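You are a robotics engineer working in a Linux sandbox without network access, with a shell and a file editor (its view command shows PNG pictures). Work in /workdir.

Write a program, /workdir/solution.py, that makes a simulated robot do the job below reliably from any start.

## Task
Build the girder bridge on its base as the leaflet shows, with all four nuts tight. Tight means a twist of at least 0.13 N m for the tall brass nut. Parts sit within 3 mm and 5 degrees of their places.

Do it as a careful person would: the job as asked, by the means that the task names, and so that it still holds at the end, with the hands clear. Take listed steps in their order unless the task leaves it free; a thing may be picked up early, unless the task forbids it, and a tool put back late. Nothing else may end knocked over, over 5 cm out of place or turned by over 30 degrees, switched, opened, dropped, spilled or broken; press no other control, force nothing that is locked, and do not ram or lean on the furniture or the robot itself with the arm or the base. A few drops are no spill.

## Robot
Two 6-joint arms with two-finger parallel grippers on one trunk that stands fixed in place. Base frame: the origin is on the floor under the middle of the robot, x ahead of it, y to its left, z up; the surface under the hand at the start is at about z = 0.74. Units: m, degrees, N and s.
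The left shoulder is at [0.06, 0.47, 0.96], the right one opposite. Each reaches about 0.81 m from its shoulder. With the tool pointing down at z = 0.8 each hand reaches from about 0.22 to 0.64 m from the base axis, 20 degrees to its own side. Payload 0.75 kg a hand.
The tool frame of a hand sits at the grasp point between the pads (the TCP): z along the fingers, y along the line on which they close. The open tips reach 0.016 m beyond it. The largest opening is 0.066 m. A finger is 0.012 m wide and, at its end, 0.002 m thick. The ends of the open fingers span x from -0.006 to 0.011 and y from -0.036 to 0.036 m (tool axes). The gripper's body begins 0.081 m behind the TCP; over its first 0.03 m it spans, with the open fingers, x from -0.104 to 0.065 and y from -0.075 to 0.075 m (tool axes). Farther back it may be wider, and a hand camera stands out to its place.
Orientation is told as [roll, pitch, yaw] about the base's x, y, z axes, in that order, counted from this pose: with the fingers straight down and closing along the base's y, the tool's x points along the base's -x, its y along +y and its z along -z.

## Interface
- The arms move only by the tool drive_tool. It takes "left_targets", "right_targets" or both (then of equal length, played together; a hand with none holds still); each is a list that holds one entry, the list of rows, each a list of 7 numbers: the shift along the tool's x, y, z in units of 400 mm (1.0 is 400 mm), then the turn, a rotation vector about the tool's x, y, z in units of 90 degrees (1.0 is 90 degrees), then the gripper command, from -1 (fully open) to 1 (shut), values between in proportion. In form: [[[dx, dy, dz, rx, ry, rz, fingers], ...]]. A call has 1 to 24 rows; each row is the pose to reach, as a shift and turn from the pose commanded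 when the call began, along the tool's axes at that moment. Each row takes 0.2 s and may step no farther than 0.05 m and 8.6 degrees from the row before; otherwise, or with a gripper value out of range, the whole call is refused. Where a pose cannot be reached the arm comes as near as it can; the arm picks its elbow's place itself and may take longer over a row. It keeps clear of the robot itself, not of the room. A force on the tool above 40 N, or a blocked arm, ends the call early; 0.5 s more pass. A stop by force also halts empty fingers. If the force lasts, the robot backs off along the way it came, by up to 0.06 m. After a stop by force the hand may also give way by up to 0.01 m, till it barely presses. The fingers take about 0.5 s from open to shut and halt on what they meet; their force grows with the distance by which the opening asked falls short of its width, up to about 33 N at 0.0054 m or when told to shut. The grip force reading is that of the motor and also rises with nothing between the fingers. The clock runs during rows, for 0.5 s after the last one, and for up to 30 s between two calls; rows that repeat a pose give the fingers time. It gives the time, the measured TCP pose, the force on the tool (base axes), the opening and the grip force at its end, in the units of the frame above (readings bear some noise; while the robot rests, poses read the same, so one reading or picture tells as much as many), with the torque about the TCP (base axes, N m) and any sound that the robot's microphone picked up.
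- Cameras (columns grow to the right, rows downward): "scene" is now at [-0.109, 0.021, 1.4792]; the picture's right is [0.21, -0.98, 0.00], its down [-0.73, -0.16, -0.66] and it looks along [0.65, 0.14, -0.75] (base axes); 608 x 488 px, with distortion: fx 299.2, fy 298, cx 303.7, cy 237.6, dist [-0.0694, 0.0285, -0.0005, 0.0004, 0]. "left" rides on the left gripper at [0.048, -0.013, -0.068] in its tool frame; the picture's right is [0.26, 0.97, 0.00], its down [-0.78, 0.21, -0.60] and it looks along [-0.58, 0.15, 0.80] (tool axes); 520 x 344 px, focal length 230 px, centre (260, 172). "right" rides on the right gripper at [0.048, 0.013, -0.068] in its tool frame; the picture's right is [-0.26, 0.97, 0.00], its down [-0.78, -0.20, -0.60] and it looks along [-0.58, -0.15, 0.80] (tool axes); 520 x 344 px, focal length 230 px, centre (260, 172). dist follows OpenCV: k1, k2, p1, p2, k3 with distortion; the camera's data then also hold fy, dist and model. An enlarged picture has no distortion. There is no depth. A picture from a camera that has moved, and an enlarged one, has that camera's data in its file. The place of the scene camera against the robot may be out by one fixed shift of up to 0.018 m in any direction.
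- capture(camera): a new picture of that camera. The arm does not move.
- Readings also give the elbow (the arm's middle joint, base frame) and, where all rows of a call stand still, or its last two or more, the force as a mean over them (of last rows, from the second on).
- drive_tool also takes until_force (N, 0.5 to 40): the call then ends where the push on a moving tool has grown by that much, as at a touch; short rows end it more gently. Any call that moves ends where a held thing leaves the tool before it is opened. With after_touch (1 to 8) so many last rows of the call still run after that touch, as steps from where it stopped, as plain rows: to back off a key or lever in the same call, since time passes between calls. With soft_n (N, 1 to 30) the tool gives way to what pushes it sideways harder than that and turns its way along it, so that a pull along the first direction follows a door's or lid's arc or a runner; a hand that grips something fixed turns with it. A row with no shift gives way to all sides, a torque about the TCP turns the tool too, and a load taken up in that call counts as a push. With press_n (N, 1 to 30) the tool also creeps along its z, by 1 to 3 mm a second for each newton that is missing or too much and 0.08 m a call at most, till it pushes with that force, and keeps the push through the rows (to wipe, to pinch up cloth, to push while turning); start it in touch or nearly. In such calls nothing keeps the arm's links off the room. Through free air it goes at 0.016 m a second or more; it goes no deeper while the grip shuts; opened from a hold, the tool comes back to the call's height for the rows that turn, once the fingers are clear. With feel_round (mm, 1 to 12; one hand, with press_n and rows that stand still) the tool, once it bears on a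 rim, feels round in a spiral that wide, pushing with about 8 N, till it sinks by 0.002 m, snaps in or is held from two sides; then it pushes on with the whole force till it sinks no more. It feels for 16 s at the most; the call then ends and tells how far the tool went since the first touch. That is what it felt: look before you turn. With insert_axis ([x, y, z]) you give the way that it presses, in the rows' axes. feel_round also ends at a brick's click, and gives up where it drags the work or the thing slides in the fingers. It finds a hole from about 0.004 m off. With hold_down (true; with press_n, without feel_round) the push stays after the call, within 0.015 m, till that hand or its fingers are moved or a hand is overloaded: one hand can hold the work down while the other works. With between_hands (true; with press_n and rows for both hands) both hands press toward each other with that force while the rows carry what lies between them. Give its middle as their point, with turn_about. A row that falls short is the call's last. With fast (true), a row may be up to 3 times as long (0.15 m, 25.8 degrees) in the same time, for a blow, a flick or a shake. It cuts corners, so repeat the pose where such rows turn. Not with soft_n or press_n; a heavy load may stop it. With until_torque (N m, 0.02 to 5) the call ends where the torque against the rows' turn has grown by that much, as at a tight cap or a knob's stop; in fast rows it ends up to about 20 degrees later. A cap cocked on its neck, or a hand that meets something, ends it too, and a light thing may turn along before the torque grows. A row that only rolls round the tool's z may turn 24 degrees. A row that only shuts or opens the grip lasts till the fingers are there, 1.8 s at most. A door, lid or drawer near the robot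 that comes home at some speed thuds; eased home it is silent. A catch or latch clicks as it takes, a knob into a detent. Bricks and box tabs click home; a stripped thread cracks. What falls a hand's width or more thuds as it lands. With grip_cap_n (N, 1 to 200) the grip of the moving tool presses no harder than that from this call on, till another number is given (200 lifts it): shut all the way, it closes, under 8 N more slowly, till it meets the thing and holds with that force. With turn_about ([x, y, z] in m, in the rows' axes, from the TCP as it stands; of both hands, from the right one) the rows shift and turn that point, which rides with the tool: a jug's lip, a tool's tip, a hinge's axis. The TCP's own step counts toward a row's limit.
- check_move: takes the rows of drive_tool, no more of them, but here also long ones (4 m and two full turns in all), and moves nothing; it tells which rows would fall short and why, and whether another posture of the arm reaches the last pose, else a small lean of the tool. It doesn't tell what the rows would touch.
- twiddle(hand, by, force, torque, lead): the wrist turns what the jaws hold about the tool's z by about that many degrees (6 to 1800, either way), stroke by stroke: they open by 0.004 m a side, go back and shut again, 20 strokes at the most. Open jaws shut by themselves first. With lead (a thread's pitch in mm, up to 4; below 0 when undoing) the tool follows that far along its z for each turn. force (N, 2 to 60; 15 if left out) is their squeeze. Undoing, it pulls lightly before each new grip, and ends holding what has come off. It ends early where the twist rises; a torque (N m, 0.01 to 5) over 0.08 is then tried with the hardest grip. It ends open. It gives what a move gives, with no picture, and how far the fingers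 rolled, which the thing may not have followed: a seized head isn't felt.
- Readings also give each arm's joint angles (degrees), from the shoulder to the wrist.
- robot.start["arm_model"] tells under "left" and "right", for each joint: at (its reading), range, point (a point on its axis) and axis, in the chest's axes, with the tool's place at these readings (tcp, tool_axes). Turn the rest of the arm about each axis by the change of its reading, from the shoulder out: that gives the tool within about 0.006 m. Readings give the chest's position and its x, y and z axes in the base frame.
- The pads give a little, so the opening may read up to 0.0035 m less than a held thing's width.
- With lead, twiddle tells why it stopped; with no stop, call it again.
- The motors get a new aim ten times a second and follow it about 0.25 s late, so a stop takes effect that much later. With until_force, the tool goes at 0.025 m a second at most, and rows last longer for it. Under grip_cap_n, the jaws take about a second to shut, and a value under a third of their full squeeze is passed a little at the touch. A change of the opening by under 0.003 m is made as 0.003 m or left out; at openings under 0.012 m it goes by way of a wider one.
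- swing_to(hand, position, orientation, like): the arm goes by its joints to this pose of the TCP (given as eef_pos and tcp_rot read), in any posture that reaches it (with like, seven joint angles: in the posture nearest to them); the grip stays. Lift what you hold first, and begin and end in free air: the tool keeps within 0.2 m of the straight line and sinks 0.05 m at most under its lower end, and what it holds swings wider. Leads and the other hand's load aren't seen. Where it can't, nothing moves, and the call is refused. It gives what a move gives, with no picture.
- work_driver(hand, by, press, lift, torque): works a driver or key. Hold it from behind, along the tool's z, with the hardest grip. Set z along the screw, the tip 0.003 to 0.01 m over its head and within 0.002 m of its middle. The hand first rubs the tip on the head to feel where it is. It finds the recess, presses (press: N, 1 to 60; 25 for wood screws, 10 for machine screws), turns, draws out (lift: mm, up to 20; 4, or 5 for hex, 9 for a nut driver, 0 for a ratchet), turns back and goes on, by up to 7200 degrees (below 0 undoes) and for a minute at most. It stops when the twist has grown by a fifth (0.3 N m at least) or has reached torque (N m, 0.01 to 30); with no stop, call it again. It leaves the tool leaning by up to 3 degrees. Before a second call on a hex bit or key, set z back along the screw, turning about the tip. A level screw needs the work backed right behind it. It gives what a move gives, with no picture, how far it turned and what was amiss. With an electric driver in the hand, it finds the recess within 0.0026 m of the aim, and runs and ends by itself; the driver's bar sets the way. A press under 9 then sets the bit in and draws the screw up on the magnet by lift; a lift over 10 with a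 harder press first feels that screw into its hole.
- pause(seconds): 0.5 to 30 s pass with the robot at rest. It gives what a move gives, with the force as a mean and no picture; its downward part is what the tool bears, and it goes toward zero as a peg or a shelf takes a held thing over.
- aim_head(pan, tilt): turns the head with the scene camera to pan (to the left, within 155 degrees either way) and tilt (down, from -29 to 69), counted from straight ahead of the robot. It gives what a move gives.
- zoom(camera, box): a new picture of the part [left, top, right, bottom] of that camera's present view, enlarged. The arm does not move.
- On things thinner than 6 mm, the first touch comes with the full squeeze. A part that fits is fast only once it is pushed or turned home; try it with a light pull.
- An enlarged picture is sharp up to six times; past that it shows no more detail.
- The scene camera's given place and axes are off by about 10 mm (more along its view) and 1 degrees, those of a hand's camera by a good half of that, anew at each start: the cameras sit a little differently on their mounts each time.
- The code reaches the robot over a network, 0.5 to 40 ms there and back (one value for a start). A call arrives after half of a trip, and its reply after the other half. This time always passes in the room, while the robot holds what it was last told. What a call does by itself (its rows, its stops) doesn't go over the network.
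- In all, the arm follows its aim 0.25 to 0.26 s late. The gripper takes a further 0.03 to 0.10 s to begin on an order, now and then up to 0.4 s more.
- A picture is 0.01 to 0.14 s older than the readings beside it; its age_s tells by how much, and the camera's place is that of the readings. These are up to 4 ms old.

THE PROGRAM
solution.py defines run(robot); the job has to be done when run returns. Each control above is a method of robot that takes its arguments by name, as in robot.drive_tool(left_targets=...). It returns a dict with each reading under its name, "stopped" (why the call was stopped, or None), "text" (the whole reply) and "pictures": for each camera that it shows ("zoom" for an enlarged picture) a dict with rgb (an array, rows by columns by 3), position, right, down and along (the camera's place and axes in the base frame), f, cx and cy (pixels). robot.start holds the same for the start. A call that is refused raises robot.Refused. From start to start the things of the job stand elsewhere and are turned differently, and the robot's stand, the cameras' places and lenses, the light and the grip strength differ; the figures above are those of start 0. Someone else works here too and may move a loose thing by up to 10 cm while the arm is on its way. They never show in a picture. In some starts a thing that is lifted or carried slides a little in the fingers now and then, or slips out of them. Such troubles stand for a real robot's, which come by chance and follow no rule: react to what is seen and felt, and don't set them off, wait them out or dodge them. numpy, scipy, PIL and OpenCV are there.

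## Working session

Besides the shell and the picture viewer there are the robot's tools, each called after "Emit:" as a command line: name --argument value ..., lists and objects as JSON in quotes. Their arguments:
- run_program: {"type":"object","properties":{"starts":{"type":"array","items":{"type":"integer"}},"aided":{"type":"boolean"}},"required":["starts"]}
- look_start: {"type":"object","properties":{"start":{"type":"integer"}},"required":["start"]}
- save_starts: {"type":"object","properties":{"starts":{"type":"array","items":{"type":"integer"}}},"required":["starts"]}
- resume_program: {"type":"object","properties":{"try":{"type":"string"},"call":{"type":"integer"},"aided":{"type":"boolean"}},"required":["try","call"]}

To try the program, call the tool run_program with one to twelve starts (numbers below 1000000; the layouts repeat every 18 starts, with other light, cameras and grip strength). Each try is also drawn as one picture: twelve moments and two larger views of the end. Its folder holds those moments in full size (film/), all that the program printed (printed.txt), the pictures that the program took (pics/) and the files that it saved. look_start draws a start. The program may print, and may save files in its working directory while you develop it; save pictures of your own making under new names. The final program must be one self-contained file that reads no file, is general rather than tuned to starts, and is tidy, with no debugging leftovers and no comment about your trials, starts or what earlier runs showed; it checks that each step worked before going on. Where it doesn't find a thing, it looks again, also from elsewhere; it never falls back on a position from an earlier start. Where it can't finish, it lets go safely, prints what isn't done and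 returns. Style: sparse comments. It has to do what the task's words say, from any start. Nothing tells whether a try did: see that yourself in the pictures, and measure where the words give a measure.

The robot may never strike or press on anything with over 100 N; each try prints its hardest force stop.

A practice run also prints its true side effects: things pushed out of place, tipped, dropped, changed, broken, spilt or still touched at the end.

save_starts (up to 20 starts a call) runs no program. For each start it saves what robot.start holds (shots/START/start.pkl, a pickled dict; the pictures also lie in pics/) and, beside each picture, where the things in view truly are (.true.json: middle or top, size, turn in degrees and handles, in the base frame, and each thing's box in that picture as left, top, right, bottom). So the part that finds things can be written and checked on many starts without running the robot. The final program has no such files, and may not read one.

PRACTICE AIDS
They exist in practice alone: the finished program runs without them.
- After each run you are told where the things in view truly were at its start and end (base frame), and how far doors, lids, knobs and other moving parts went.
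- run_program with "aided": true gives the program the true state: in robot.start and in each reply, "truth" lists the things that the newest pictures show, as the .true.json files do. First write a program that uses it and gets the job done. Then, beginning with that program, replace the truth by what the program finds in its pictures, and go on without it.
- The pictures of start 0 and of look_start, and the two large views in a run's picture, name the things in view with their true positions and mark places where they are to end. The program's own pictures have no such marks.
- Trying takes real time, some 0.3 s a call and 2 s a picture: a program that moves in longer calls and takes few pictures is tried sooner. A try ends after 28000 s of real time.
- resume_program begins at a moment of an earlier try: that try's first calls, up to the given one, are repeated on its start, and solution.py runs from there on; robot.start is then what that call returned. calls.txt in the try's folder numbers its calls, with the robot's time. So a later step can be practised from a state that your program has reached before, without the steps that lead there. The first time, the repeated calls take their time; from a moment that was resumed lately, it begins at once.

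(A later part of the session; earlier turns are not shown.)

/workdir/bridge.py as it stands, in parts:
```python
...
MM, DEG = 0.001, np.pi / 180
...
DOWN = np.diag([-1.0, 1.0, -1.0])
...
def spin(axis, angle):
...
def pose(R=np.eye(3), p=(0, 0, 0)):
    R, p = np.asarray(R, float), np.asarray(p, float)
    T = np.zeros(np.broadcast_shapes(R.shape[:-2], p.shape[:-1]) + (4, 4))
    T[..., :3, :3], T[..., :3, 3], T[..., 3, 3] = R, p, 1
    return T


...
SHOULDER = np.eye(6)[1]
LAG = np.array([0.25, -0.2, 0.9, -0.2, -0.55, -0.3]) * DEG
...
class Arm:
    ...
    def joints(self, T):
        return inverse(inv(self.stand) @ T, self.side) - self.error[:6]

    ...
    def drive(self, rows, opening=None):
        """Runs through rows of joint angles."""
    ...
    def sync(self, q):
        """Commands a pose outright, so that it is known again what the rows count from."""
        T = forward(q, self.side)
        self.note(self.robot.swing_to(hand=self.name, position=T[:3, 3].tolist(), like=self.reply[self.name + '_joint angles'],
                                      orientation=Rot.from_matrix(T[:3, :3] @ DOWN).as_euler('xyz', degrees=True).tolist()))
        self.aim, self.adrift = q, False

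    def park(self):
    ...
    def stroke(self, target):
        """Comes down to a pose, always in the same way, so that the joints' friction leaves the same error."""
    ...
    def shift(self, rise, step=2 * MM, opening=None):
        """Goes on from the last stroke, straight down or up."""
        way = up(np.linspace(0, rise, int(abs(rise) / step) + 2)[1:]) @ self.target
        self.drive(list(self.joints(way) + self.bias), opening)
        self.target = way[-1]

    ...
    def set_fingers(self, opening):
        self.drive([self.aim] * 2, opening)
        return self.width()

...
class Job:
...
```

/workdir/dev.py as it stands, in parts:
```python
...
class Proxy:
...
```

```bash
cd /workdir; cat runs/014_start0/log.txt | cut -c1-170 | head -48; echo -----;  cat runs/014_start3/log.txt | cut -c1-150 | head -150
```

```text
[14 4s o0] survey [529.8 -19.9] -90.03 missing [0, 0, 0, 0, 0, 0]
[45 50s o0] calibrated [-0.2 -0.6 -0.1  3.8 -3.3  0.8] [-10.6  10.2   2.3   0.1   0.6   0.8] [ 1.8 -7.5  0.9  0.2  0.2 -0.1] missing [0, 0, 0, 0, 0, 0]
[79 106s o0] calibrated [ 0.2 -0.4  0.4 -3.5 -0.5 -4. ] [ 2.   9.4  1.7 -0.6  0.1  0.8] [ -0.2   1.1 -12.4   0.3   0.5  -0.2] missing [0, 0, 0, 0, 0, 0]
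[79 106s o0] CHECKPOINT  cpu 6.72
[79 106s o0] MOVE pier l lean -8 pad [-2.5  0.  21.9] c 0.1=0.0+0.0 drop 0 [561.2 317.1]->[491.7  81.7 755.6] SEAT
[83 117s o1] locate pier 0.96 [-0.3  1.   1.7  0.2  0.1 -0. ]
[83 117s o1]  align 5.86 [ 7.  -0.7  8.3 -0.2  1.1  0.2] 77.55
[85 120s o2] locate pier 1.00 [-0.4  0.  -0.1  0.2  0.1 -0. ]
[85 120s o2]  align 3.83 [ 4.5  0.7  5.   0.   0.6 -0.1] 77.59
[87 122s o3] locate pier 0.99 [ 0.2 -0.2 -0.1  0.2  0.1 -0. ]
[87 122s o3]  align 1.01 [ 0.5  1.   2.4 -0.   0.1  0.1] 76.87
[90 126s o3]  down [-1.7  0.6 -0.  -0.2 -0.4  0.3] [1.6 0.1 0.3]
[91 127s o3]  width 20.40 22.00 33.00
[93 129s o4]  inspect [('p', 1.0)] [-0.2  0.1  0.1 -0.1 -0.3  0. ] base None
[97 134s o5]  inspect [('p', 1.0), ('b', 0.92)] [ 0.1 -0.1 -0.3 -0.1 -0.1 -0.2] base [-0.5  0.4 -0.  -0.2  0.2  0. ]
[97 134s o5]   stroke [-3.1 -1.2] 1.76 jerr [-10, 45, 132, -28, -41, -3] bias [25, -20, 90, -20, -55, -30]
[98 137s o5]   stroke [0.5 0.4] 15.85 jerr [6, 1, -34, -12, 14, -7] bias [35, -65, -42, 8, -14, -27]
[99 139s o5] TRIAL push [0. 0.] pred [0.5 0.4]
[99 139s o5]    dip [ 0.8  0.3 -5.8] dq [3, 163, 51, -2, -65, -3] [0.8, 0.3, 2.8]
[100 140s o5]    push [  0.4  -0.2 -11.9] dq [4, 150, 194, -2, -194, -4] [2.5, -2.0, 2.5]
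[102 140s o6]  inspect [('p', 1.0), ('b', 0.94)] [-0.   0.   0.   0.  -0.1 -0.2] base [ 0.  -0.4  0.5 -0.2  0.  -0.1]
[102 140s o6]    seen [  0.3  -0.1 -12.2]
[106 146s o7]  inspect [('p', 0.99), ('b', 0.98)] [-0.4  0.   0.1 -0.7 -4.  -0.3] base [-0.7 -1.4  0.  -0.2  0.1  0.4]
[106 146s o7]   stroke [3.7 4.1] 2.16 jerr [2, 112, 1, 7, -27, -13] bias [35, -65, -42, 8, -14, -27]
[107 149s o7]   stroke [ 1.4 -0. ] 4.33 jerr [12, 130, -72, -23, 43, 17] bias [34, -129, -43, 4, 1, -19]
[108 151s o7] TRIAL push [1. 0.] pred [ 1.4 -0. ]
[108 151s o7]    dip [ 2.1 -0.6  1.8] dq [0, -73, 154, 21, -90, -13] [-0.6, 1.8, -1.6]
[109 152s o7]    push [ 2.3  0.1 -0.8] dq [-3, -100, 256, 22, -186, -21] [12.5, -11.4, 4.7]
[110 153s o7]    push [ 3.4  1.5 -0.5] dq [-2, -140, 331, 16, -282, -14] [8.7, -8.2, 5.5]
[111 154s o7]    push [ 4.1  2.7 -1. ] dq [-2, -184, 430, 9, -388, -19] [-5.4, 5.5, 2.2]
[113 154s o8]  inspect [('p', 1.0), ('b', 0.95)] [ 0.3 -0.1 -0.5  0.6  5.2 -0.4] base [-2.  -3.3 -0.3 -0.2 -0.   0.1]
[113 154s o8]    seen [ 2.5  0.7 -1. ]
[113 154s o8] Traceback (most recent call last):
  File "solution.py", line 47, in run
    trial(job,move,np.array(off,float),rec,mode)
    ~~~~~^^^^^^^^^^^^^^^^^^^^^^^^^^^^^^^^^^^^^^^
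  File "solution.py", line 36, in trial
    arm.shift(0.03+0.005*n,4*MM)
    ~~~~~~~~~^^^^^^^^^^^^^^^^^^^
  File "/workdir/bridge.py", line 892, in shift
    self.drive(list(self.joints(way) + self.bias), opening)
    ~~~~~~~~~~^^^^^^^^^^^^^^^^^^^^^^^^^^^^^^^^^^^^^^^^^^^^^
  File "/workdir/bridge.py", line 789, in drive
    raise Trouble('a pose is out of reach')
bridge.Trouble: a pose is out of reach

-----
[14 4s o0] survey [ 514.3 -296.4] -87.89 missing [0, 0, 0, 0, 0, 0]
[45 48s o0] calibrated [ 0.1 -0.   0.3 -2.2  0.7 -2.4] [-1.6 -5.2  0.6  0.1  0.  -0.5] [ 1.6  3.3 -9.6 -0.1 -0.4  0.1] missing [0, 0, 0, 0, 0, 0]
[79 105s o0] calibrated [-148.    36.7  -28.   164.5   -2.3   85.8] [-4.8 -4.   1.   0.2  0.1 -0.7] [ 6.9  6.4 -5.2 -0.4  0.1  0.3] missing [0, 0, 0, 
[79 105s o0] CHECKPOINT  cpu 6.54
[79 105s o0] MOVE pier r lean -15 pad [-2.4  0.  27.9] c 0.3=0.0+0.0 drop 0 [306.7  97.8]->[ 548.6 -193.4  755.6] SEAT
[83 117s o1] locate pier 0.97 [-0.6 -0.3  0.3  0.   0.  -0. ]
[83 117s o1]  align 5.20 [ 7.5 -1.6  8.7  0.3  1.  -0.2] 52.18
[85 120s o2] locate pier 0.95 [-0.1  0.1  0.4  0.  -0.  -0. ]
[85 120s o2]  align 4.90 [ 6.8  0.   6.6  0.1  1.2 -0.3] 51.66
[87 123s o3] locate pier 0.95 [0.  0.1 0.1 0.  0.  0. ]
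[87 123s o3]  align 1.65 [ 3.  -0.3  4.9  0.2  0.5  0.1] 51.20
[90 126s o3]  down [-2.7  0.5 -1.6 -0.1 -0.7  0.1] [0.6 1.9 2.2]
[91 127s o3]  width 20.20 22.00 30.00
[93 129s o4]  inspect [('p', 1.0)] [-0.8 -0.   0.3 -0.3 -1.7 -0.2] base None
[97 135s o5]  inspect [('p', 1.0), ('b', 0.72)] [ 0.3 -0.1  0.2 -0.6  0.8 -0.3] base [ 0.8  0.5  0.6  0.  -0.1  0.6]
[97 135s o5]   stroke [ 2.4 -1.1] 1.61 jerr [4, 64, 97, -59, -49, -4] bias [25, -20, 90, -20, -55, -30]
[98 138s o5]   stroke [ 0.2 -1.7] 5.67 jerr [-8, 50, 59, 37, -26, 4] bias [21, -84, -7, 39, -6, -26]
[99 141s o5]   stroke [0.1 0.2] 12.28 jerr [-6, 13, 9, 11, -13, -18] bias [27, -120, -49, 13, 12, -28]
[100 143s o5] TRIAL push [0. 0.] pred [0.1 0.2]
[100 143s o5]    dip [-0.2 -1.5  1.1] dq [12, 81, 13, -4, 36, -1] [-6.1, -4.8, 0.5]
[101 144s o5]    push [-0.5 -0.1 -1.6] dq [13, 119, 2, -16, -1, 7] [-0.3, -1.0, 1.2]
[102 145s o5]    push [-1.1  0.9 -5.3] dq [12, 138, 47, -12, -95, -1] [0.6, 0.5, 3.6]
[103 146s o5]    push [ -0.9   0.8 -10.3] dq [6, 164, 99, -1, -173, -8] [1.7, 1.0, 3.6]
[105 146s o6]  inspect [('p', 1.0), ('b', 0.79)] [ 0.1  0.  -0.1  0.   0.2 -0.4] base [-0.1 -0.3 -0.1 -0.  -0.1 -0.2]
[105 146s o6]    seen [ -0.6   0.7 -10.2]
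[109 152s o7]  inspect [('p', 1.0), ('b', 0.79)] [-0.2 -0.   0.1  0.3 -2.9 -0.3] base [-0.3 -3.6  0.8 -0.1  0.1  1.3]
[109 152s o7]   stroke [1.8 7.3] 12.31 jerr [-11, 15, -13, 25, 22, -10] bias [27, -120, -49, 13, 12, -28]
[110 155s o7]   stroke [-0.2  0.5] 23.14 jerr [20, -60, -59, -26, 38, 23] bias [32, -127, -42, 1, 1, -24]
[111 158s o7]   stroke [1.  0.3] 19.18 jerr [-4, -53, 2, 7, -7, -3] bias [23, -100, -16, 13, -16, -34]
[112 160s o7] TRIAL push [1. 0.] pred [1.  0.3]
[112 160s o7]    dip [ 0.9 -1.8 -7.5] dq [1, 229, 41, 24, -26, -24] [-4.9, -3.3, 1.2]
[114 160s o8]  inspect [('p', 0.99), ('b', 0.76)] [-0.3  0.  -0.1  0.2 -4.8  0.1] base [-0.5 -0.5 -0.6 -0.  -0.1 -0.2]
[114 160s o8]    seen [-0.4  0.5 -7.3]
[118 165s o9]  inspect [('p', 1.0), ('b', 0.73)] [-0.3 -0.1  0.2 -0.1 -3.2  0.6] base [-0.6 -1.8 -0.1 -0.  -0.1  0.4]
[118 165s o9]   stroke [-0.8  4.1] 19.69 jerr [-2, -32, -43, -1, 45, 12] bias [23, -100, -16, 13, -16, -34]
[119 168s o9]   stroke [-0.6  0.2] 15.76 jerr [-11, -33, 29, 16, -28, -26] bias [24, -87, 1, 13, -34, -39]
[120 170s o9] TRIAL push [-1.  0.] pred [-0.6  0.2]
[120 170s o9]    dip [ 0.1 -1.6 -8.8] dq [4, 211, 34, -6, -15, -6] [-12.7, -7.7, -1.8]
[122 170s o10]  inspect [('p', 1.0), ('b', 0.76)] [-0.1  0.1 -0.5  0.2 -2.5 -0.4] base [-0.3 -0.9 -0.9 -0.1  0.   0.1]
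[122 170s o10]    seen [-0.3 -0.8 -8.1]
[126 175s o11]  inspect [('p', 1.0), ('b', 0.77)] [ 0.   0.  -0.1 -0.  -0.4 -0.3] base [-0.7 -1.4 -0.5 -0.   0.   0.4]
[126 175s o11]   stroke [0.7 3.9] 18.00 jerr [2, -9, -48, -8, 25, 1] bias [24, -87, 1, 13, -34, -39]
[127 178s o11]   stroke [0.7 1.7] 15.14 jerr [-17, -13, 3, 17, -11, -13] bias [24, -84, 20, 16, -44, -39]
[128 181s o11]   stroke [-0.1  1.2] 13.73 jerr [-6, 3, 0, 15, -5, -23] bias [30, -79, 19, 9, -39, -34]
[129 183s o11] TRIAL push [0. 1.] pred [-0.1  1.2]
[129 183s o11]    dip [ 0.1 -0.2 -6.3] dq [8, 136, 90, -8, -66, 1] [-5.4, -3.7, 0.5]
[130 184s o11]    push [-0.1  0.7 -9.7] dq [4, 149, 131, -6, -140, -8] [2.2, 1.2, 2.9]
[132 184s o12]  inspect [('p', 1.0), ('b', 0.75)] [-0.  -0.   0.1 -0.  -0.  -0.5] base [-0.  -0.3 -0.4 -0.  -0.   0. ]
[132 184s o12]    seen [-0.4  0.7 -9.7]
[136 189s o13]  inspect [('p', 1.0), ('b', 0.78)] [-0.1 -0.   0.  -0.1 -1.1  0. ] base [-0.2 -1.9 -0.5 -0.  -0.   0.8]
[136 189s o13]   stroke [1.1 3. ] 2.31 jerr [-4, 108, 33, -8, -29, -4] bias [30, -79, 19, 9, -39, -34]
[137 192s o13]   stroke [ 0.1 -1.5] 5.83 jerr [2, 64, 37, -1, -20, -18] bias [32, -122, 6, 13, -28, -32]
[138 195s o13] TRIAL push [ 0. -1.] pred [ 0.1 -1.5]
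[138 195s o13]    dip [ 0.  -3.   0.9] dq [0, -9, 72, 15, -21, 0] [-5.3, -3.1, -0.7]
[139 196s o13]    push [-1.3 -0.3  1.1] dq [2, 2, 50, 12, -71, -5] [1.5, 1.2, 1.9]
[140 197s o13]    push [-0.8  0.2 -3.4] dq [-1, -8, 153, 4, -186, -12] [4.1, 1.9, 3.1]
[141 198s o13]    push [-0.9  0.5 -7.4] dq [-1, 28, 163, 3, -222, -9] [2.0, 0.4, 3.3]
[143 198s o14]  inspect [('p', 1.0), ('b', 0.75)] [-0.  -0.   0.   0.  -0.  -0.4] base [-0.1  0.   0.2 -0.  -0.   0. ]
[143 198s o14]    seen [-0.6  0.5 -7.1]
[147 204s o15]  inspect [('p', 1.0), ('b', 0.78)] [-0.   0.  -0.2  0.  -0.7 -0.3] base [-0.5 -1.4  0.2  0.  -0.   0.6]
[147 204s o15]   stroke [2.9 3.2] 7.01 jerr [-4, 82, -19, 2, 11, -5] bias [32, -122, 6, 13, -28, -32]
[148 207s o15]   stroke [ 1.4 -0.4] 7.76 jerr [8, 34, 56, -1, -46, -4] bias [33, -155, 14, 12, -32, -30]
[149 209s o15]   stroke [ 1.6 -0.2] 10.57 jerr [4, 35, 0, 0, 0, 20] bias [30, -168, -8, 13, -14, -29]
[150 212s o15] TRIAL push [2. 0.] pred [ 1.6 -0.2]
[150 212s o15]    dip [ 1.3 -0.4  4.4] dq [-1, 17, 49, 14, -14, -11] [-8.6, -5.9, -0.1]
[151 213s o15]    push [0.6 1.2 2.2] dq [-4, 21, 83, 18, -92, -11] [3.5, 2.0, 3.3]
[152 214s o15]    push [-0.3  1.4 -1.5] dq [8, 47, 106, 8, -142, -5] [2.2, 2.2, 3.4]
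[153 215s o15]    push [-0.5  0.9 -6.9] dq [12, 63, 179, 6, -222, -6] [2.3, 0.3, 3.2]
[155 215s o16]  inspect [('p', 1.0), ('b', 0.76)] [-0.  -0.   0.   0.   0.  -0.4] base [ 0.  -0.2 -0.1 -0.   0.   0. ]
[155 215s o16]    seen [-0.2  0.6 -6.8]
[159 221s o17]  inspect [('p', 0.99), ('b', 0.79)] [-0.1  0.  -0.  -0.  -1.2  0.3] base [-0.4 -1.   0.  -0.   0.   0.4]
[159 221s o17]   stroke [-2.1  2.2] 9.96 jerr [2, 19, 42, 6, -35, 7] bias [30, -168, -8, 13, -14, -29]
[160 224s o17]   stroke [-2.1 -0.1] 24.53 jerr [-3, -80, -52, 10, 46, 5] bias [29, -176, -25, 10, 0, -31]
[161 226s o17] TRIAL push [-2.  0.] pred [-2.1 -0.1]
[161 226s o17]    dip [-2.6 -0.3 -0.1] dq [4, 208, 46, 3, -32, -4] [-10.5, -6.7, 4.6]
[162 227s o17]    push [-2.6 -0.2 -0.2] dq [3, 211, 42, 3, -32, -4] [-2.0, -2.5, 10.7]
[163 228s o17]    push [-4.9  3.5 -1. ] dq [12, 181, 111, -3, -193, -7] [9.3, 5.6, 16.4]
[164 229s o17]    push [-6.   6.  -1.9] dq [12, 176, 138, -4, -285, -2] [10.5, 7.1, 17.7]
[166 229s o18]  inspect [('p', 0.99), ('b', 0.76)] [ 0.3 -0.1 -1.2  0.1 12.5  0.2] base [-0.1  0.2 -0.2 -0.  -0.   0. ]
[166 229s o18]    seen [-2.7 -0.  -0.2]
[170 236s o19]  inspect [('p', 1.0), ('b', 0.74)] [-0.8 -0.1 -0.1  0.3 -5.3  0.2] base [ 0.5  0.8  0.   0.1 -0.1  0.3]
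[170 236s o19]   stroke [-1.7  4.9] 17.22 jerr [1, -31, 9, -6, -12, 12] bias [29, -176, -25, 10, 0, -31]
[171 239s o19]   stroke [0.3 1.7] 25.89 jerr [-3, -117, -10, 2, 18, 4] bias [29, -164, -28, 13, 5, -36]
[172 241s o19] TRIAL push [0. 2.] pred [0.3 1.7]
[172 241s o19]    dip [-0.3 -1.1 -8.6] dq [8, 299, 65, 22, -37, -11] [-8.9, -6.4, -0.9]
[174 241s o20]  inspect [('p', 1.0), ('b', 0.75)] [ 0.1  0.1 -0.4  0.1 -0.7  0.3] base [-0.3 -1.1 -0.2 -0.  -0.  -0.1]
[174 241s o20]    seen [-0.1 -0.8 -8.4]
[178 246s o21]  inspect [('p', 1.0), ('b', 0.75)] [-0.1  0.  -0.1 -0.1 -0.9  0.4] base [-0.8 -2.5 -0.1 -0.1 -0.   0.6]
[178 246s o21]   stroke [0.6 1.4] 14.96 jerr [4, -10, 6, 0, 1, -15] bias [29, -164, -28, 13, 5, -36]
[179 249s o21]   stroke [-1.  -2.6] 16.68 jerr [7, -26, -3, 12, 6, -24] bias [27, -160, -31, 13, 5, -30]
[180 251s o21]   stroke [-0.1 -2.5] 18.56 jerr [2, -34, -25, 2, 34, -17] bias [25, -149, -29, 8, 2, -21]
[181 254s o21] TRIAL push [ 0. -2.] pred [-0.1 -2.5]
[181 254s o21]    dip [-0.1 -3.5 -0.2] dq [2, 142, 59, 4, -29, -9] [-7.1, -3.9, 3.5]
[182 255s o21]    push [-0.6  0.2 -4.4] dq [-3, 184, 66, -8, -141, -7] [3.5, 1.8, 4.2]
[183 256s o21]    push [-0.6  0.1 -9.2] dq [-2, 203, 126, -9, -219, -2] [2.6, 0.8, 3.6]
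[185 256s o22]  inspect [('p', 1.0), ('b', 0.76)] [ 0.   0.  -0.2  0.1 -0.3  0.5] base [-0.2 -0.2 -0.  -0.   0.   0. ]
[185 256s o22]    seen [-0.5 -0.1 -9. ]
[189 262s o23]  inspect [('p', 1.0), ('b', 0.76)] [-0.2  0.  -0.1 -0.1 -1.8 -0.7] base [-1.  -3.2  0.  -0.   0.   1.4]
[189 262s o23]   stroke [2.4 6.3] 13.61 jerr [0, 12, -12, -18, 24, 9] bias [25, -149, -29, 8, 2, -21]
[190 264s o23]   stroke [-0.   0.3] 18.93 jerr [-6, -38, -25, 11, 17, 5] bias [25, -154, -25, 15, -8, -24]
[191 267s o23] TRIAL circle [0. 0.] pred [-0.   0.3]
[191 267s o23]    dip [-0.  -0.8 -1.6] dq [8, 142, 95, -8, -66, -9] [-2.0, -1.6, 2.6]
[192 268s o23]    push [-0.5  0.8 -6. ] dq [5, 191, 90, -7, -122, -19] [2.9, 1.4, 3.9]
[193 270s o23]    circle [ -0.7  -2.  -13.3] dq [11, 257, 109, 9, -114, -46] [1.7, 1.1, -0.3]
[195 270s o24]  inspect [('p', 1.0), ('b', 0.74)] [-0.1 -0.  -0.   0.  -0.9 -0.5] base [-0.5 -1.1  0.1 -0.  -0.   0.6]
[195 270s o24]    seen [ -1.1  -1.5 -12.8]
[199 276s o25]  inspect [('p', 1.0), ('b', 0.8)] [-0.1  0.  -0.  -0.  -0.7 -0. ] base [-0.8 -2.8 -0.1  0.1 -0.   1.2]
[199 276s o25]   stroke [2.8 4.7] 12.46 jerr [-4, -5, 42, 4, -25, 19] bias [25, -154, -25, 15, -8, -24]
[200 279s o25]   stroke [0.1 0.5] 12.59 jerr [9, 26, -20, -5, 0, -1] bias [26, -152, -41, 13, 2, -32]
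[201 282s o25]   stroke [0.6 0.5] 14.44 jerr [-10, 17, -40, 27, 24, 4] bias [22, -163, -33, 15, 3, -32]
[202 284s o25]   stroke [ 1.5 -1.3] 14.17 jerr [4, -6, 7, -8, 25, 12] bias [26, -170, -17, 5, -7, -33]
[203 287s o25]   stroke [0.9 1.3] 17.73 jerr [-11, -11, -50, 15, 19, -25] bias [25, -167, -20, 8, -17, -38]
[204 290s o25]   stroke [1.3 0.7] 17.18 jerr [-2, -9, -44, -9, 28, 7] bias [29, -163, 0, 2, -25, -28]
[205 293s o25]   stroke [ 1.3 -0.1] 14.91 jerr [-7, -18, 15, 9, -9, 2] bias [30, -159, 18, 6, -36, -31]
[206 295s o25] TRIAL circle [1. 0.] pred [ 1.3 -0.1]
[206 295s o25]    dip [ 1.8 -1.6  0.2] dq [3, 90, 80, -5, -29, -4] [-12.0, -8.1, 0.3]
[207 296s o25]    push [ 1.7 -1.1  0.2] dq [8, 101, 60, -15, -22, 1] [-8.3, -4.9, 6.3]
[208 298s o25]    circle [ -1.3  -3.  -11.5] dq [30, 194, 116, 15, -116, -36] [7.8, 5.3, 2.1]
[210 298s o26]  inspect [('p', 1.0), ('b', 0.75)] [-0.1 -0.  -0.1 -0.  -0.6 -0.2] base [-0.4 -1.8 -0.3 -0.   0.   0.9]
[210 298s o26]    seen [ -1.1  -2.7 -11.4]
[214 304s o27]  inspect [('p', 1.0), ('b', 0.8)] [-0.1 -0.   0.1 -0.1 -0.7 -0.4] base [-0.7 -2.9 -0.  -0.1  0.   1.3]
[214 304s o27]   stroke [0.7 5.4] 12.02 jerr [-2, -1, 40, -3, -30, -12] bias [30, -159, 18, 6, -36, -31]
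[215 307s o27]   stroke [-1.2  0.3] 13.89 jerr [-11, 3, -3, 27, -4, -7] bias [31, -159, 2, 7, -24, -26]
[216 309s o27] TRIAL circle [-1.  0.] pred [-1.2  0.3]
[216 309s o27]    dip [-0.9 -1.5  0.3] dq [16, 81, 76, -26, -20, -10] [-4.8, -3.0, 0.5]
[217 310s o27]    push [-1.3  0.7 -1.3] dq [12, 99, 73, -29, -77, -10] [2.9, 1.7, 4.1]
[218 313s o27]    circle [-1.2 -1.5 -8.8] dq [17, 165, 98, -25, -86, -24] [5.1, 2.2, 1.6]
[220 313s o28]  inspect [('p', 0.98), ('b', 0.73)] [-0.1 -0.   0.   0.1 -0.5 -0.1] base [-0.4 -1.2  0.  -0.  -0.   0.5]
[220 313s o28]    seen [-1.  -1.2 -8.7]
[224 319s o29]  inspect [('p', 1.0), ('b', 0.79)] [-0.1 -0.   0.  -0.1 -0.6 -0.3] base [-0.9 -2.5 -0.2 -0.1 -0.   1. ]
[224 319s o29]   stroke [1.4 4.8] 9.26 jerr [1, 11, 77, 4, -59, 21] bias [31, -159, 2, 7, -24, -26]
[225 321s o29]   stroke [-0.6  1.5] 12.36 jerr [0, 25, -13, 9, -3, -3] bias [31, -163, -29, 5, 0, -34]
[226 324s o29]   stroke [-0.7  1.5] 14.34 jerr [8, 4, -13, -6, -5, 16] bias [31, -173, -24, 1, 1, -33]
[227 327s o29]   stroke [0.4 1.1] 15.07 jerr [-13, 11, -40, 19, 38, -30] bias [27, -174, -19, 4, 3, -39]
[228 329s o29] TRIAL circle [0. 1.] pred [0.4 1.1]
[228 329s o29]    dip [ 0.5 -0.5  0.7] dq [13, 74, 106, -17, -51, -2] [-10.2, -5.9, -0.6]
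[229 330s o29]    push [-0.3  1.  -1.3] dq [12, 91, 112, -11, -104, -10] [-2.1, -1.5, 1.9]
[230 333s o29]    circle [-0.1 -0.9 -8.4] dq [25, 156, 132, -29, -112, -33] [-1.0, -0.4, 0.0]
[232 333s o30]  inspect [('p', 1.0), ('b', 0.73)] [-0.1  0.  -0.   0.1 -0.7  0.3] base [-0.  -0.4  0.3 -0.   0.   0.3]
[232 333s o30]    seen [-0.2 -0.7 -8.2]
[236 338s o31]  inspect [('p', 1.0), ('b', 0.78)] [-0.   0.  -0.   0.  -0.3 -0.1] base [-0.3 -0.2  0.2 -0.   0.   0.3]
[236 338s o31]   stroke [ 0.4 -0.4] 12.46 jerr [-2, 11, 7, 7, 2, -41] bias [27, -174, -19, 4, 3, -39]
[237 341s o31]   stroke [-0.6 -1.1] 16.61 jerr [2, -19, -16, 9, 13, -3] bias [28, -179, -21, 1, 2, -23]
[238 344s o31] TRIAL circle [ 0. -1.] pred [-0.6 -1.1]
[238 344s o31]    dip [-0.6 -1.3  1. ] dq [4, 108, 69, -8, -47, -21] [-5.0, -4.7, 0.0]
[239 345s o31]    push [-0.9  0.1 -1.6] dq [3, 121, 94, -11, -116, -8] [1.3, 1.6, 3.0]
[240 347s o31]    circle [-0.7 -2.2 -7.3] dq [11, 209, 47, -15, -46, -32] [0.8, 0.8, 1.0]
[242 347s o32]  inspect [('p', 0.98), ('b', 0.73)] [-0.1  0.  -0.1  0.1 -0.9  0.1] base [-0.3 -1.3 -0.3 -0.   0.   0.6]
[242 347s o32]    seen [-0.7 -1.8 -7.3]
[246 353s o33]  inspect [('p', 0.98), ('b', 0.79)] [-0.1 -0.   0.  -0.  -0.3  0.3] base [-0.5 -2.   0.1  0.   0.   0.7]
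```

```bash
cd /workdir; ls runs runs/011_* | head -60; cat runs/011_start*/solution.py | head -70; cat runs/011_start*/printed.txt | head -60
```

```text
runs:
001_start0
003_start0
004_start0
005_start0
006_start0
006_start1
006_start2
006_start5
007_start0
007_start2
008_start0
009_start0
009_start1
009_start16
010_start0
010_start16
011_start0
011_start16
012_start10
012_start12
012_start14
012_start15
012_start16
012_start3
012_start4
012_start7
012_start9
013_start0
013_start15
014_start0
014_start3

runs/011_start0:
calls.txt
film
film.png
log.pkl
pics
printed.txt
solution.py

runs/011_start16:
calls.txt
film
film.png
log.pkl
pics
printed.txt
solution.py
import sys; sys.path.insert(0,'/workdir')
from dev1 import *
np.set_printoptions(precision=2,suppress=True,linewidth=170)
def run(robot):
    L=A(robot,'left');R=A(robot,'right')
    R.go([0.33,-0.4,1.0],[0,0,0])
    rng=np.random.default_rng(1)
    def q(): return inverse(L.read(),1)
    for p0,a in (([0.45,0.1,0.9],[0,0,0]),([0.55,0.05,0.9],[0,-35,-40])):
        L.go(p0,a)
        for name,H,steps in (('slow12',12,[10,8,6,4,2,0]),('med25',25,[20,15,10,5,0]),('fast30',30,[15,0]),('ease30',30,[20,12,7,4,2,1,0]),('jump10',10,[0]),('crawl6',6,[5,4,3,2,1,0])):
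            E=[]
            for k in range(7):
                p=p0+rng.normal(size=3)*0.0005
                at=lambda h,s=0,w=0:inverse(pose(rpy(np.array(a)+[0,0,w]),p+np.array([0.7*s,0.7*s,h])*1e-3),1)
                L.rows([at(H,8,3),at(H,8,3),at(H,4,1.5),at(H),at(H)]+[at(h) for h in steps])
                E.append(np.r_[(L.read()[:3,3]-p)*1e3,(q()-L.q)/DEG])
            E=np.array(E[1:]); LOG.append(('rep',name,E)); print(name,'sd',E.std(0,ddof=1),'m',E.mean(0))
    pickle.dump(LOG,open('log.pkl','wb'))
    print('\n'*3)
import sys; sys.path.insert(0,'/workdir')
from dev1 import *
np.set_printoptions(precision=2,suppress=True,linewidth=170)
def run(robot):
    L=A(robot,'left');R=A(robot,'right')
    R.go([0.33,-0.4,1.0],[0,0,0])
    rng=np.random.default_rng(1)
    def q(): return inverse(L.read(),1)
    for p0,a in (([0.45,0.1,0.9],[0,0,0]),([0.55,0.05,0.9],[0,-35,-40])):
        L.go(p0,a)
        for name,H,steps in (('slow12',12,[10,8,6,4,2,0]),('med25',25,[20,15,10,5,0]),('fast30',30,[15,0]),('ease30',30,[20,12,7,4,2,1,0]),('jump10',10,[0]),('crawl6',6,[5,4,3,2,1,0])):
            E=[]
            for k in range(7):
                p=p0+rng.normal(size=3)*0.0005
                at=lambda h,s=0,w=0:inverse(pose(rpy(np.array(a)+[0,0,w]),p+np.array([0.7*s,0.7*s,h])*1e-3),1)
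                L.rows([at(H,8,3),at(H,8,3),at(H,4,1.5),at(H),at(H)]+[at(h) for h in steps])
                E.append(np.r_[(L.read()[:3,3]-p)*1e3,(q()-L.q)/DEG])
            E=np.array(E[1:]); LOG.append(('rep',name,E)); print(name,'sd',E.std(0,ddof=1),'m',E.mean(0))
    pickle.dump(LOG,open('log.pkl','wb'))
    print('\n'*3)
slow12 sd [0.31 0.51 1.55 0.06 0.07 0.25 0.13 0.21 0.09] m [ 2.66  0.19  2.27 -0.25  0.23 -0.86  0.11  0.48  0.45]
med25 sd [0.43 0.46 1.47 0.06 0.08 0.26 0.09 0.19 0.14] m [ 2.46  0.12  3.9  -0.2   0.   -0.75  0.04  0.44  0.37]
fast30 sd [0.39 0.3  0.74 0.03 0.23 0.33 0.06 0.26 0.14] m [ 2.72  1.23  3.82 -0.34 -0.15 -0.46  0.13  0.29  0.21]
ease30 sd [0.53 0.52 1.24 0.07 0.09 0.26 0.04 0.21 0.03] m [ 2.63  0.21  4.73 -0.25 -0.08 -0.77  0.11  0.46  0.45]
jump10 sd [0.61 0.62 1.61 0.09 0.11 0.45 0.1  0.33 0.14] m [ 2.54  0.95  2.9  -0.33  0.06 -0.66  0.18  0.46  0.25]
crawl6 sd [0.38 0.28 2.46 0.04 0.14 0.3  0.08 0.33 0.14] m [ 2.44  0.61  3.36 -0.24  0.08 -0.79  0.04  0.56  0.34]
slow12 sd [0.27 0.45 0.53 0.02 0.1  0.25 0.09 0.22 0.14] m [ 1.48 -0.58  3.21 -0.07  0.14 -0.91  0.13  0.78  0.26]
med25 sd [0.55 0.62 0.48 0.04 0.1  0.21 0.15 0.1  0.19] m [ 1.72  0.04  5.16 -0.12 -0.13 -0.7   0.1   0.65  0.22]
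fast30 sd [0.66 0.67 0.42 0.05 0.17 0.27 0.11 0.16 0.17] m [ 2.6   0.65  6.23 -0.18 -0.14 -0.91 -0.06  0.86  0.47]
ease30 sd [0.56 0.4  0.8  0.03 0.07 0.15 0.13 0.19 0.11] m [ 1.94  0.44  5.4  -0.18 -0.19 -0.62  0.21  0.58  0.09]
jump10 sd [0.52 0.55 1.28 0.04 0.03 0.27 0.08 0.28 0.08] m [ 1.78  1.23  0.63 -0.2   0.16 -0.48  0.07  0.47  0.24]
crawl6 sd [0.44 0.43 1.18 0.03 0.16 0.23 0.18 0.2  0.18] m [ 0.54  0.34  0.1  -0.07  0.18 -0.46  0.11  0.56  0.24]




slow12 sd [0.48 0.52 1.91 0.03 0.14 0.49 0.03 0.44 0.09] m [ 2.64 -0.31  2.12 -0.32  0.35 -1.05  0.42  0.57  0.25]
med25 sd [0.44 0.53 2.13 0.04 0.09 0.33 0.11 0.27 0.16] m [ 2.6  -0.48  1.67 -0.29  0.47 -1.17  0.38  0.66  0.22]
fast30 sd [0.71 1.32 2.76 0.11 0.15 0.36 0.04 0.25 0.19] m [ 2.77 -0.23  1.82 -0.33  0.42 -1.11  0.39  0.62  0.15]
ease30 sd [0.36 0.62 1.17 0.1  0.13 0.08 0.08 0.06 0.11] m [ 2.98 -0.23  3.07 -0.36  0.34 -1.21  0.44  0.73  0.14]
jump10 sd [0.77 0.42 1.15 0.07 0.02 0.22 0.   0.21 0.14] m [ 2.91 -0.05  1.2  -0.37  0.38 -0.92  0.43  0.41  0.13]
crawl6 sd [0.57 0.32 2.12 0.04 0.18 0.25 0.01 0.26 0.19] m [ 2.37  0.46  0.4  -0.37  0.42 -0.83  0.43  0.5   0.09]
slow12 sd [0.5  0.33 1.15 0.03 0.04 0.28 0.13 0.37 0.2 ] m [ 0.2  -2.13  2.58  0.06  0.17 -0.82  0.4   0.63  0.05]
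med25 sd [0.42 0.6  1.14 0.04 0.14 0.17 0.18 0.2  0.22] m [ 0.17 -1.92  3.04  0.03  0.11 -0.79  0.48  0.66 -0.07]
fast30 sd [0.65 0.95 1.24 0.04 0.1  0.14 0.32 0.13 0.46] m [ 1.2  -0.95  3.99 -0.08  0.   -0.73  0.37  0.55  0.14]
ease30 sd [0.28 0.43 0.41 0.03 0.09 0.18 0.09 0.21 0.17] m [ 1.32 -0.52  4.43 -0.15 -0.09 -0.62  0.55  0.49 -0.08]
jump10 sd [0.43 0.7  0.97 0.02 0.08 0.2  0.3  0.31 0.3 ] m [ 1.99 -0.13  3.08 -0.16  0.18 -0.96  0.31  0.8   0.25]
crawl6 sd [0.63 0.73 2.05 0.05 0.17 0.19 0.09 0.32 0.1 ] m [ 0.99 -0.11  0.41 -0.13  0.27 -0.66  0.39  0.6   0.04]
```

```bash
cd /workdir; cat > solution.py <<'E'
import sys; sys.path.insert(0,'/workdir')
from dev import *
def run(robot):
    job=Job(Proxy(robot)); L,R=job.arms; REC=[]
    R.park()
    L.gap=lambda T: 1
    def rec(tag):
        r=L.reply; REC.append((tag,r['clock'],L.aim.copy(),L.q.copy(),np.array(r['left_ft_force']),np.array(r['left_ft_torque'])))
    T=pose(spin(2,-0.7)@spin(1,-10*DEG)@DOWN,(0.5,0.1,0.95)); q=L.joints(T)
    L.sync(q); rec('sync'); L.bias=LAG*0
    for k in range(5): L.stroke(T); rec('stroke')
    for n in range(3):
        a=L.aim.copy(); L.drive([a+SHOULDER*t*2*DEG for t in np.linspace(0,1,10)[1:]]); rec('dip')
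        L.drive([L.aim]*5); rec('still')
        L.drive([a]*2); rec('back')
        for k in range(3): L.stroke(T); rec('stroke')
    for n in range(2):
        L.shift(-0.02); rec('down'); L.shift(0.04,4*MM); rec('up')
        for k in range(3): L.stroke(T); rec('stroke')
    L.set_fingers(0); rec('shut')
    for k in range(3): L.stroke(T); rec('stroke')
    for j in (1,2,4,0):
        a=L.aim.copy()
        for t in list(range(1,5))+list(range(3,-5,-1))+list(range(-3,1)):
            L.drive([a+np.eye(6)[j]*t*0.5*DEG]); rec('j%d'%(j+1))
    L.sync(q); rec('sync')
    for k in range(3): L.stroke(T); rec('stroke')
    pickle.dump((q,REC),open('log.pkl','wb'))
E
```

```text
(no output)
```

Emit:
run_program --starts '[0]'

```text
start 0: the program ran to its end; ended at 148 s after 107 calls; force stops 0; side effects: none; picture: runs/015_start0/film.png
truly, at the start (base frame, m): bridge base middle [0.528, -0.025, 0.798], turned -90.0 degrees; cream pier middle [0.651, 0.213, 0.758], turned 172.0 degrees; cream pier middle [0.695, 0.276, 0.758], turned -94.0 degrees; cream pier middle [0.559, 0.312, 0.758], turned -140.0 degrees; cream pier middle [0.624, 0.13, 0.758], turned 175.0 degrees; green cross girder middle [0.527, 0.168, 0.75], turned 3.0 degrees; green cross girder middle [0.368, 0.154, 0.75], turned -14.0 degrees; blue bridge deck middle [0.413, -0.025, 0.746], turned -90.0 degrees; red side truss middle [0.352, -0.072, 0.77], turned 83.0 degrees; red side truss middle [0.284, 0.038, 0.77], turned 91.0 degrees; yellow top tie middle [0.3, 0.303, 0.746], turned -102.0 degrees; yellow top tie middle [0.406, 0.326, 0.746], turned -105.0 degrees; yellow top tie middle [0.744, 0.364, 0.746], turned 18.0 degrees; yellow top tie middle [0.351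, 0.269, 0.746], turned -88.0 degrees; tall brass nut middle [0.476, -0.239, 0.745], turned 135.0 degrees; tall brass nut middle [0.542, -0.232, 0.745], turned -141.0 degrees
truly, at the end (base frame, m): bridge base middle [0.528, -0.025, 0.798], turned -90.0 degrees; cream pier middle [0.651, 0.213, 0.758], turned 172.0 degrees; cream pier middle [0.695, 0.276, 0.758], turned -94.0 degrees; cream pier middle [0.559, 0.312, 0.758], turned -140.0 degrees; cream pier middle [0.624, 0.13, 0.758], turned 175.0 degrees; green cross girder middle [0.527, 0.168, 0.75], turned 3.0 degrees; green cross girder middle [0.368, 0.154, 0.75], turned -14.0 degrees; blue bridge deck middle [0.413, -0.025, 0.746], turned -90.0 degrees; red side truss middle [0.352, -0.072, 0.77], turned 83.0 degrees; red side truss middle [0.284, 0.038, 0.77], turned 91.0 degrees; yellow top tie middle [0.3, 0.303, 0.746], turned -102.0 degrees; yellow top tie middle [0.406, 0.326, 0.746], turned -105.0 degrees; yellow top tie middle [0.744, 0.364, 0.746], turned 18.0 degrees; yellow top tie middle [0.351, 0.269, 0.746], turned -88.0 degrees; tall brass nut middle [0.476, -0.239, 0.745], turned 135.0 degrees; tall brass nut middle [0.542, -0.232, 0.745], turned -141.0 degrees
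```

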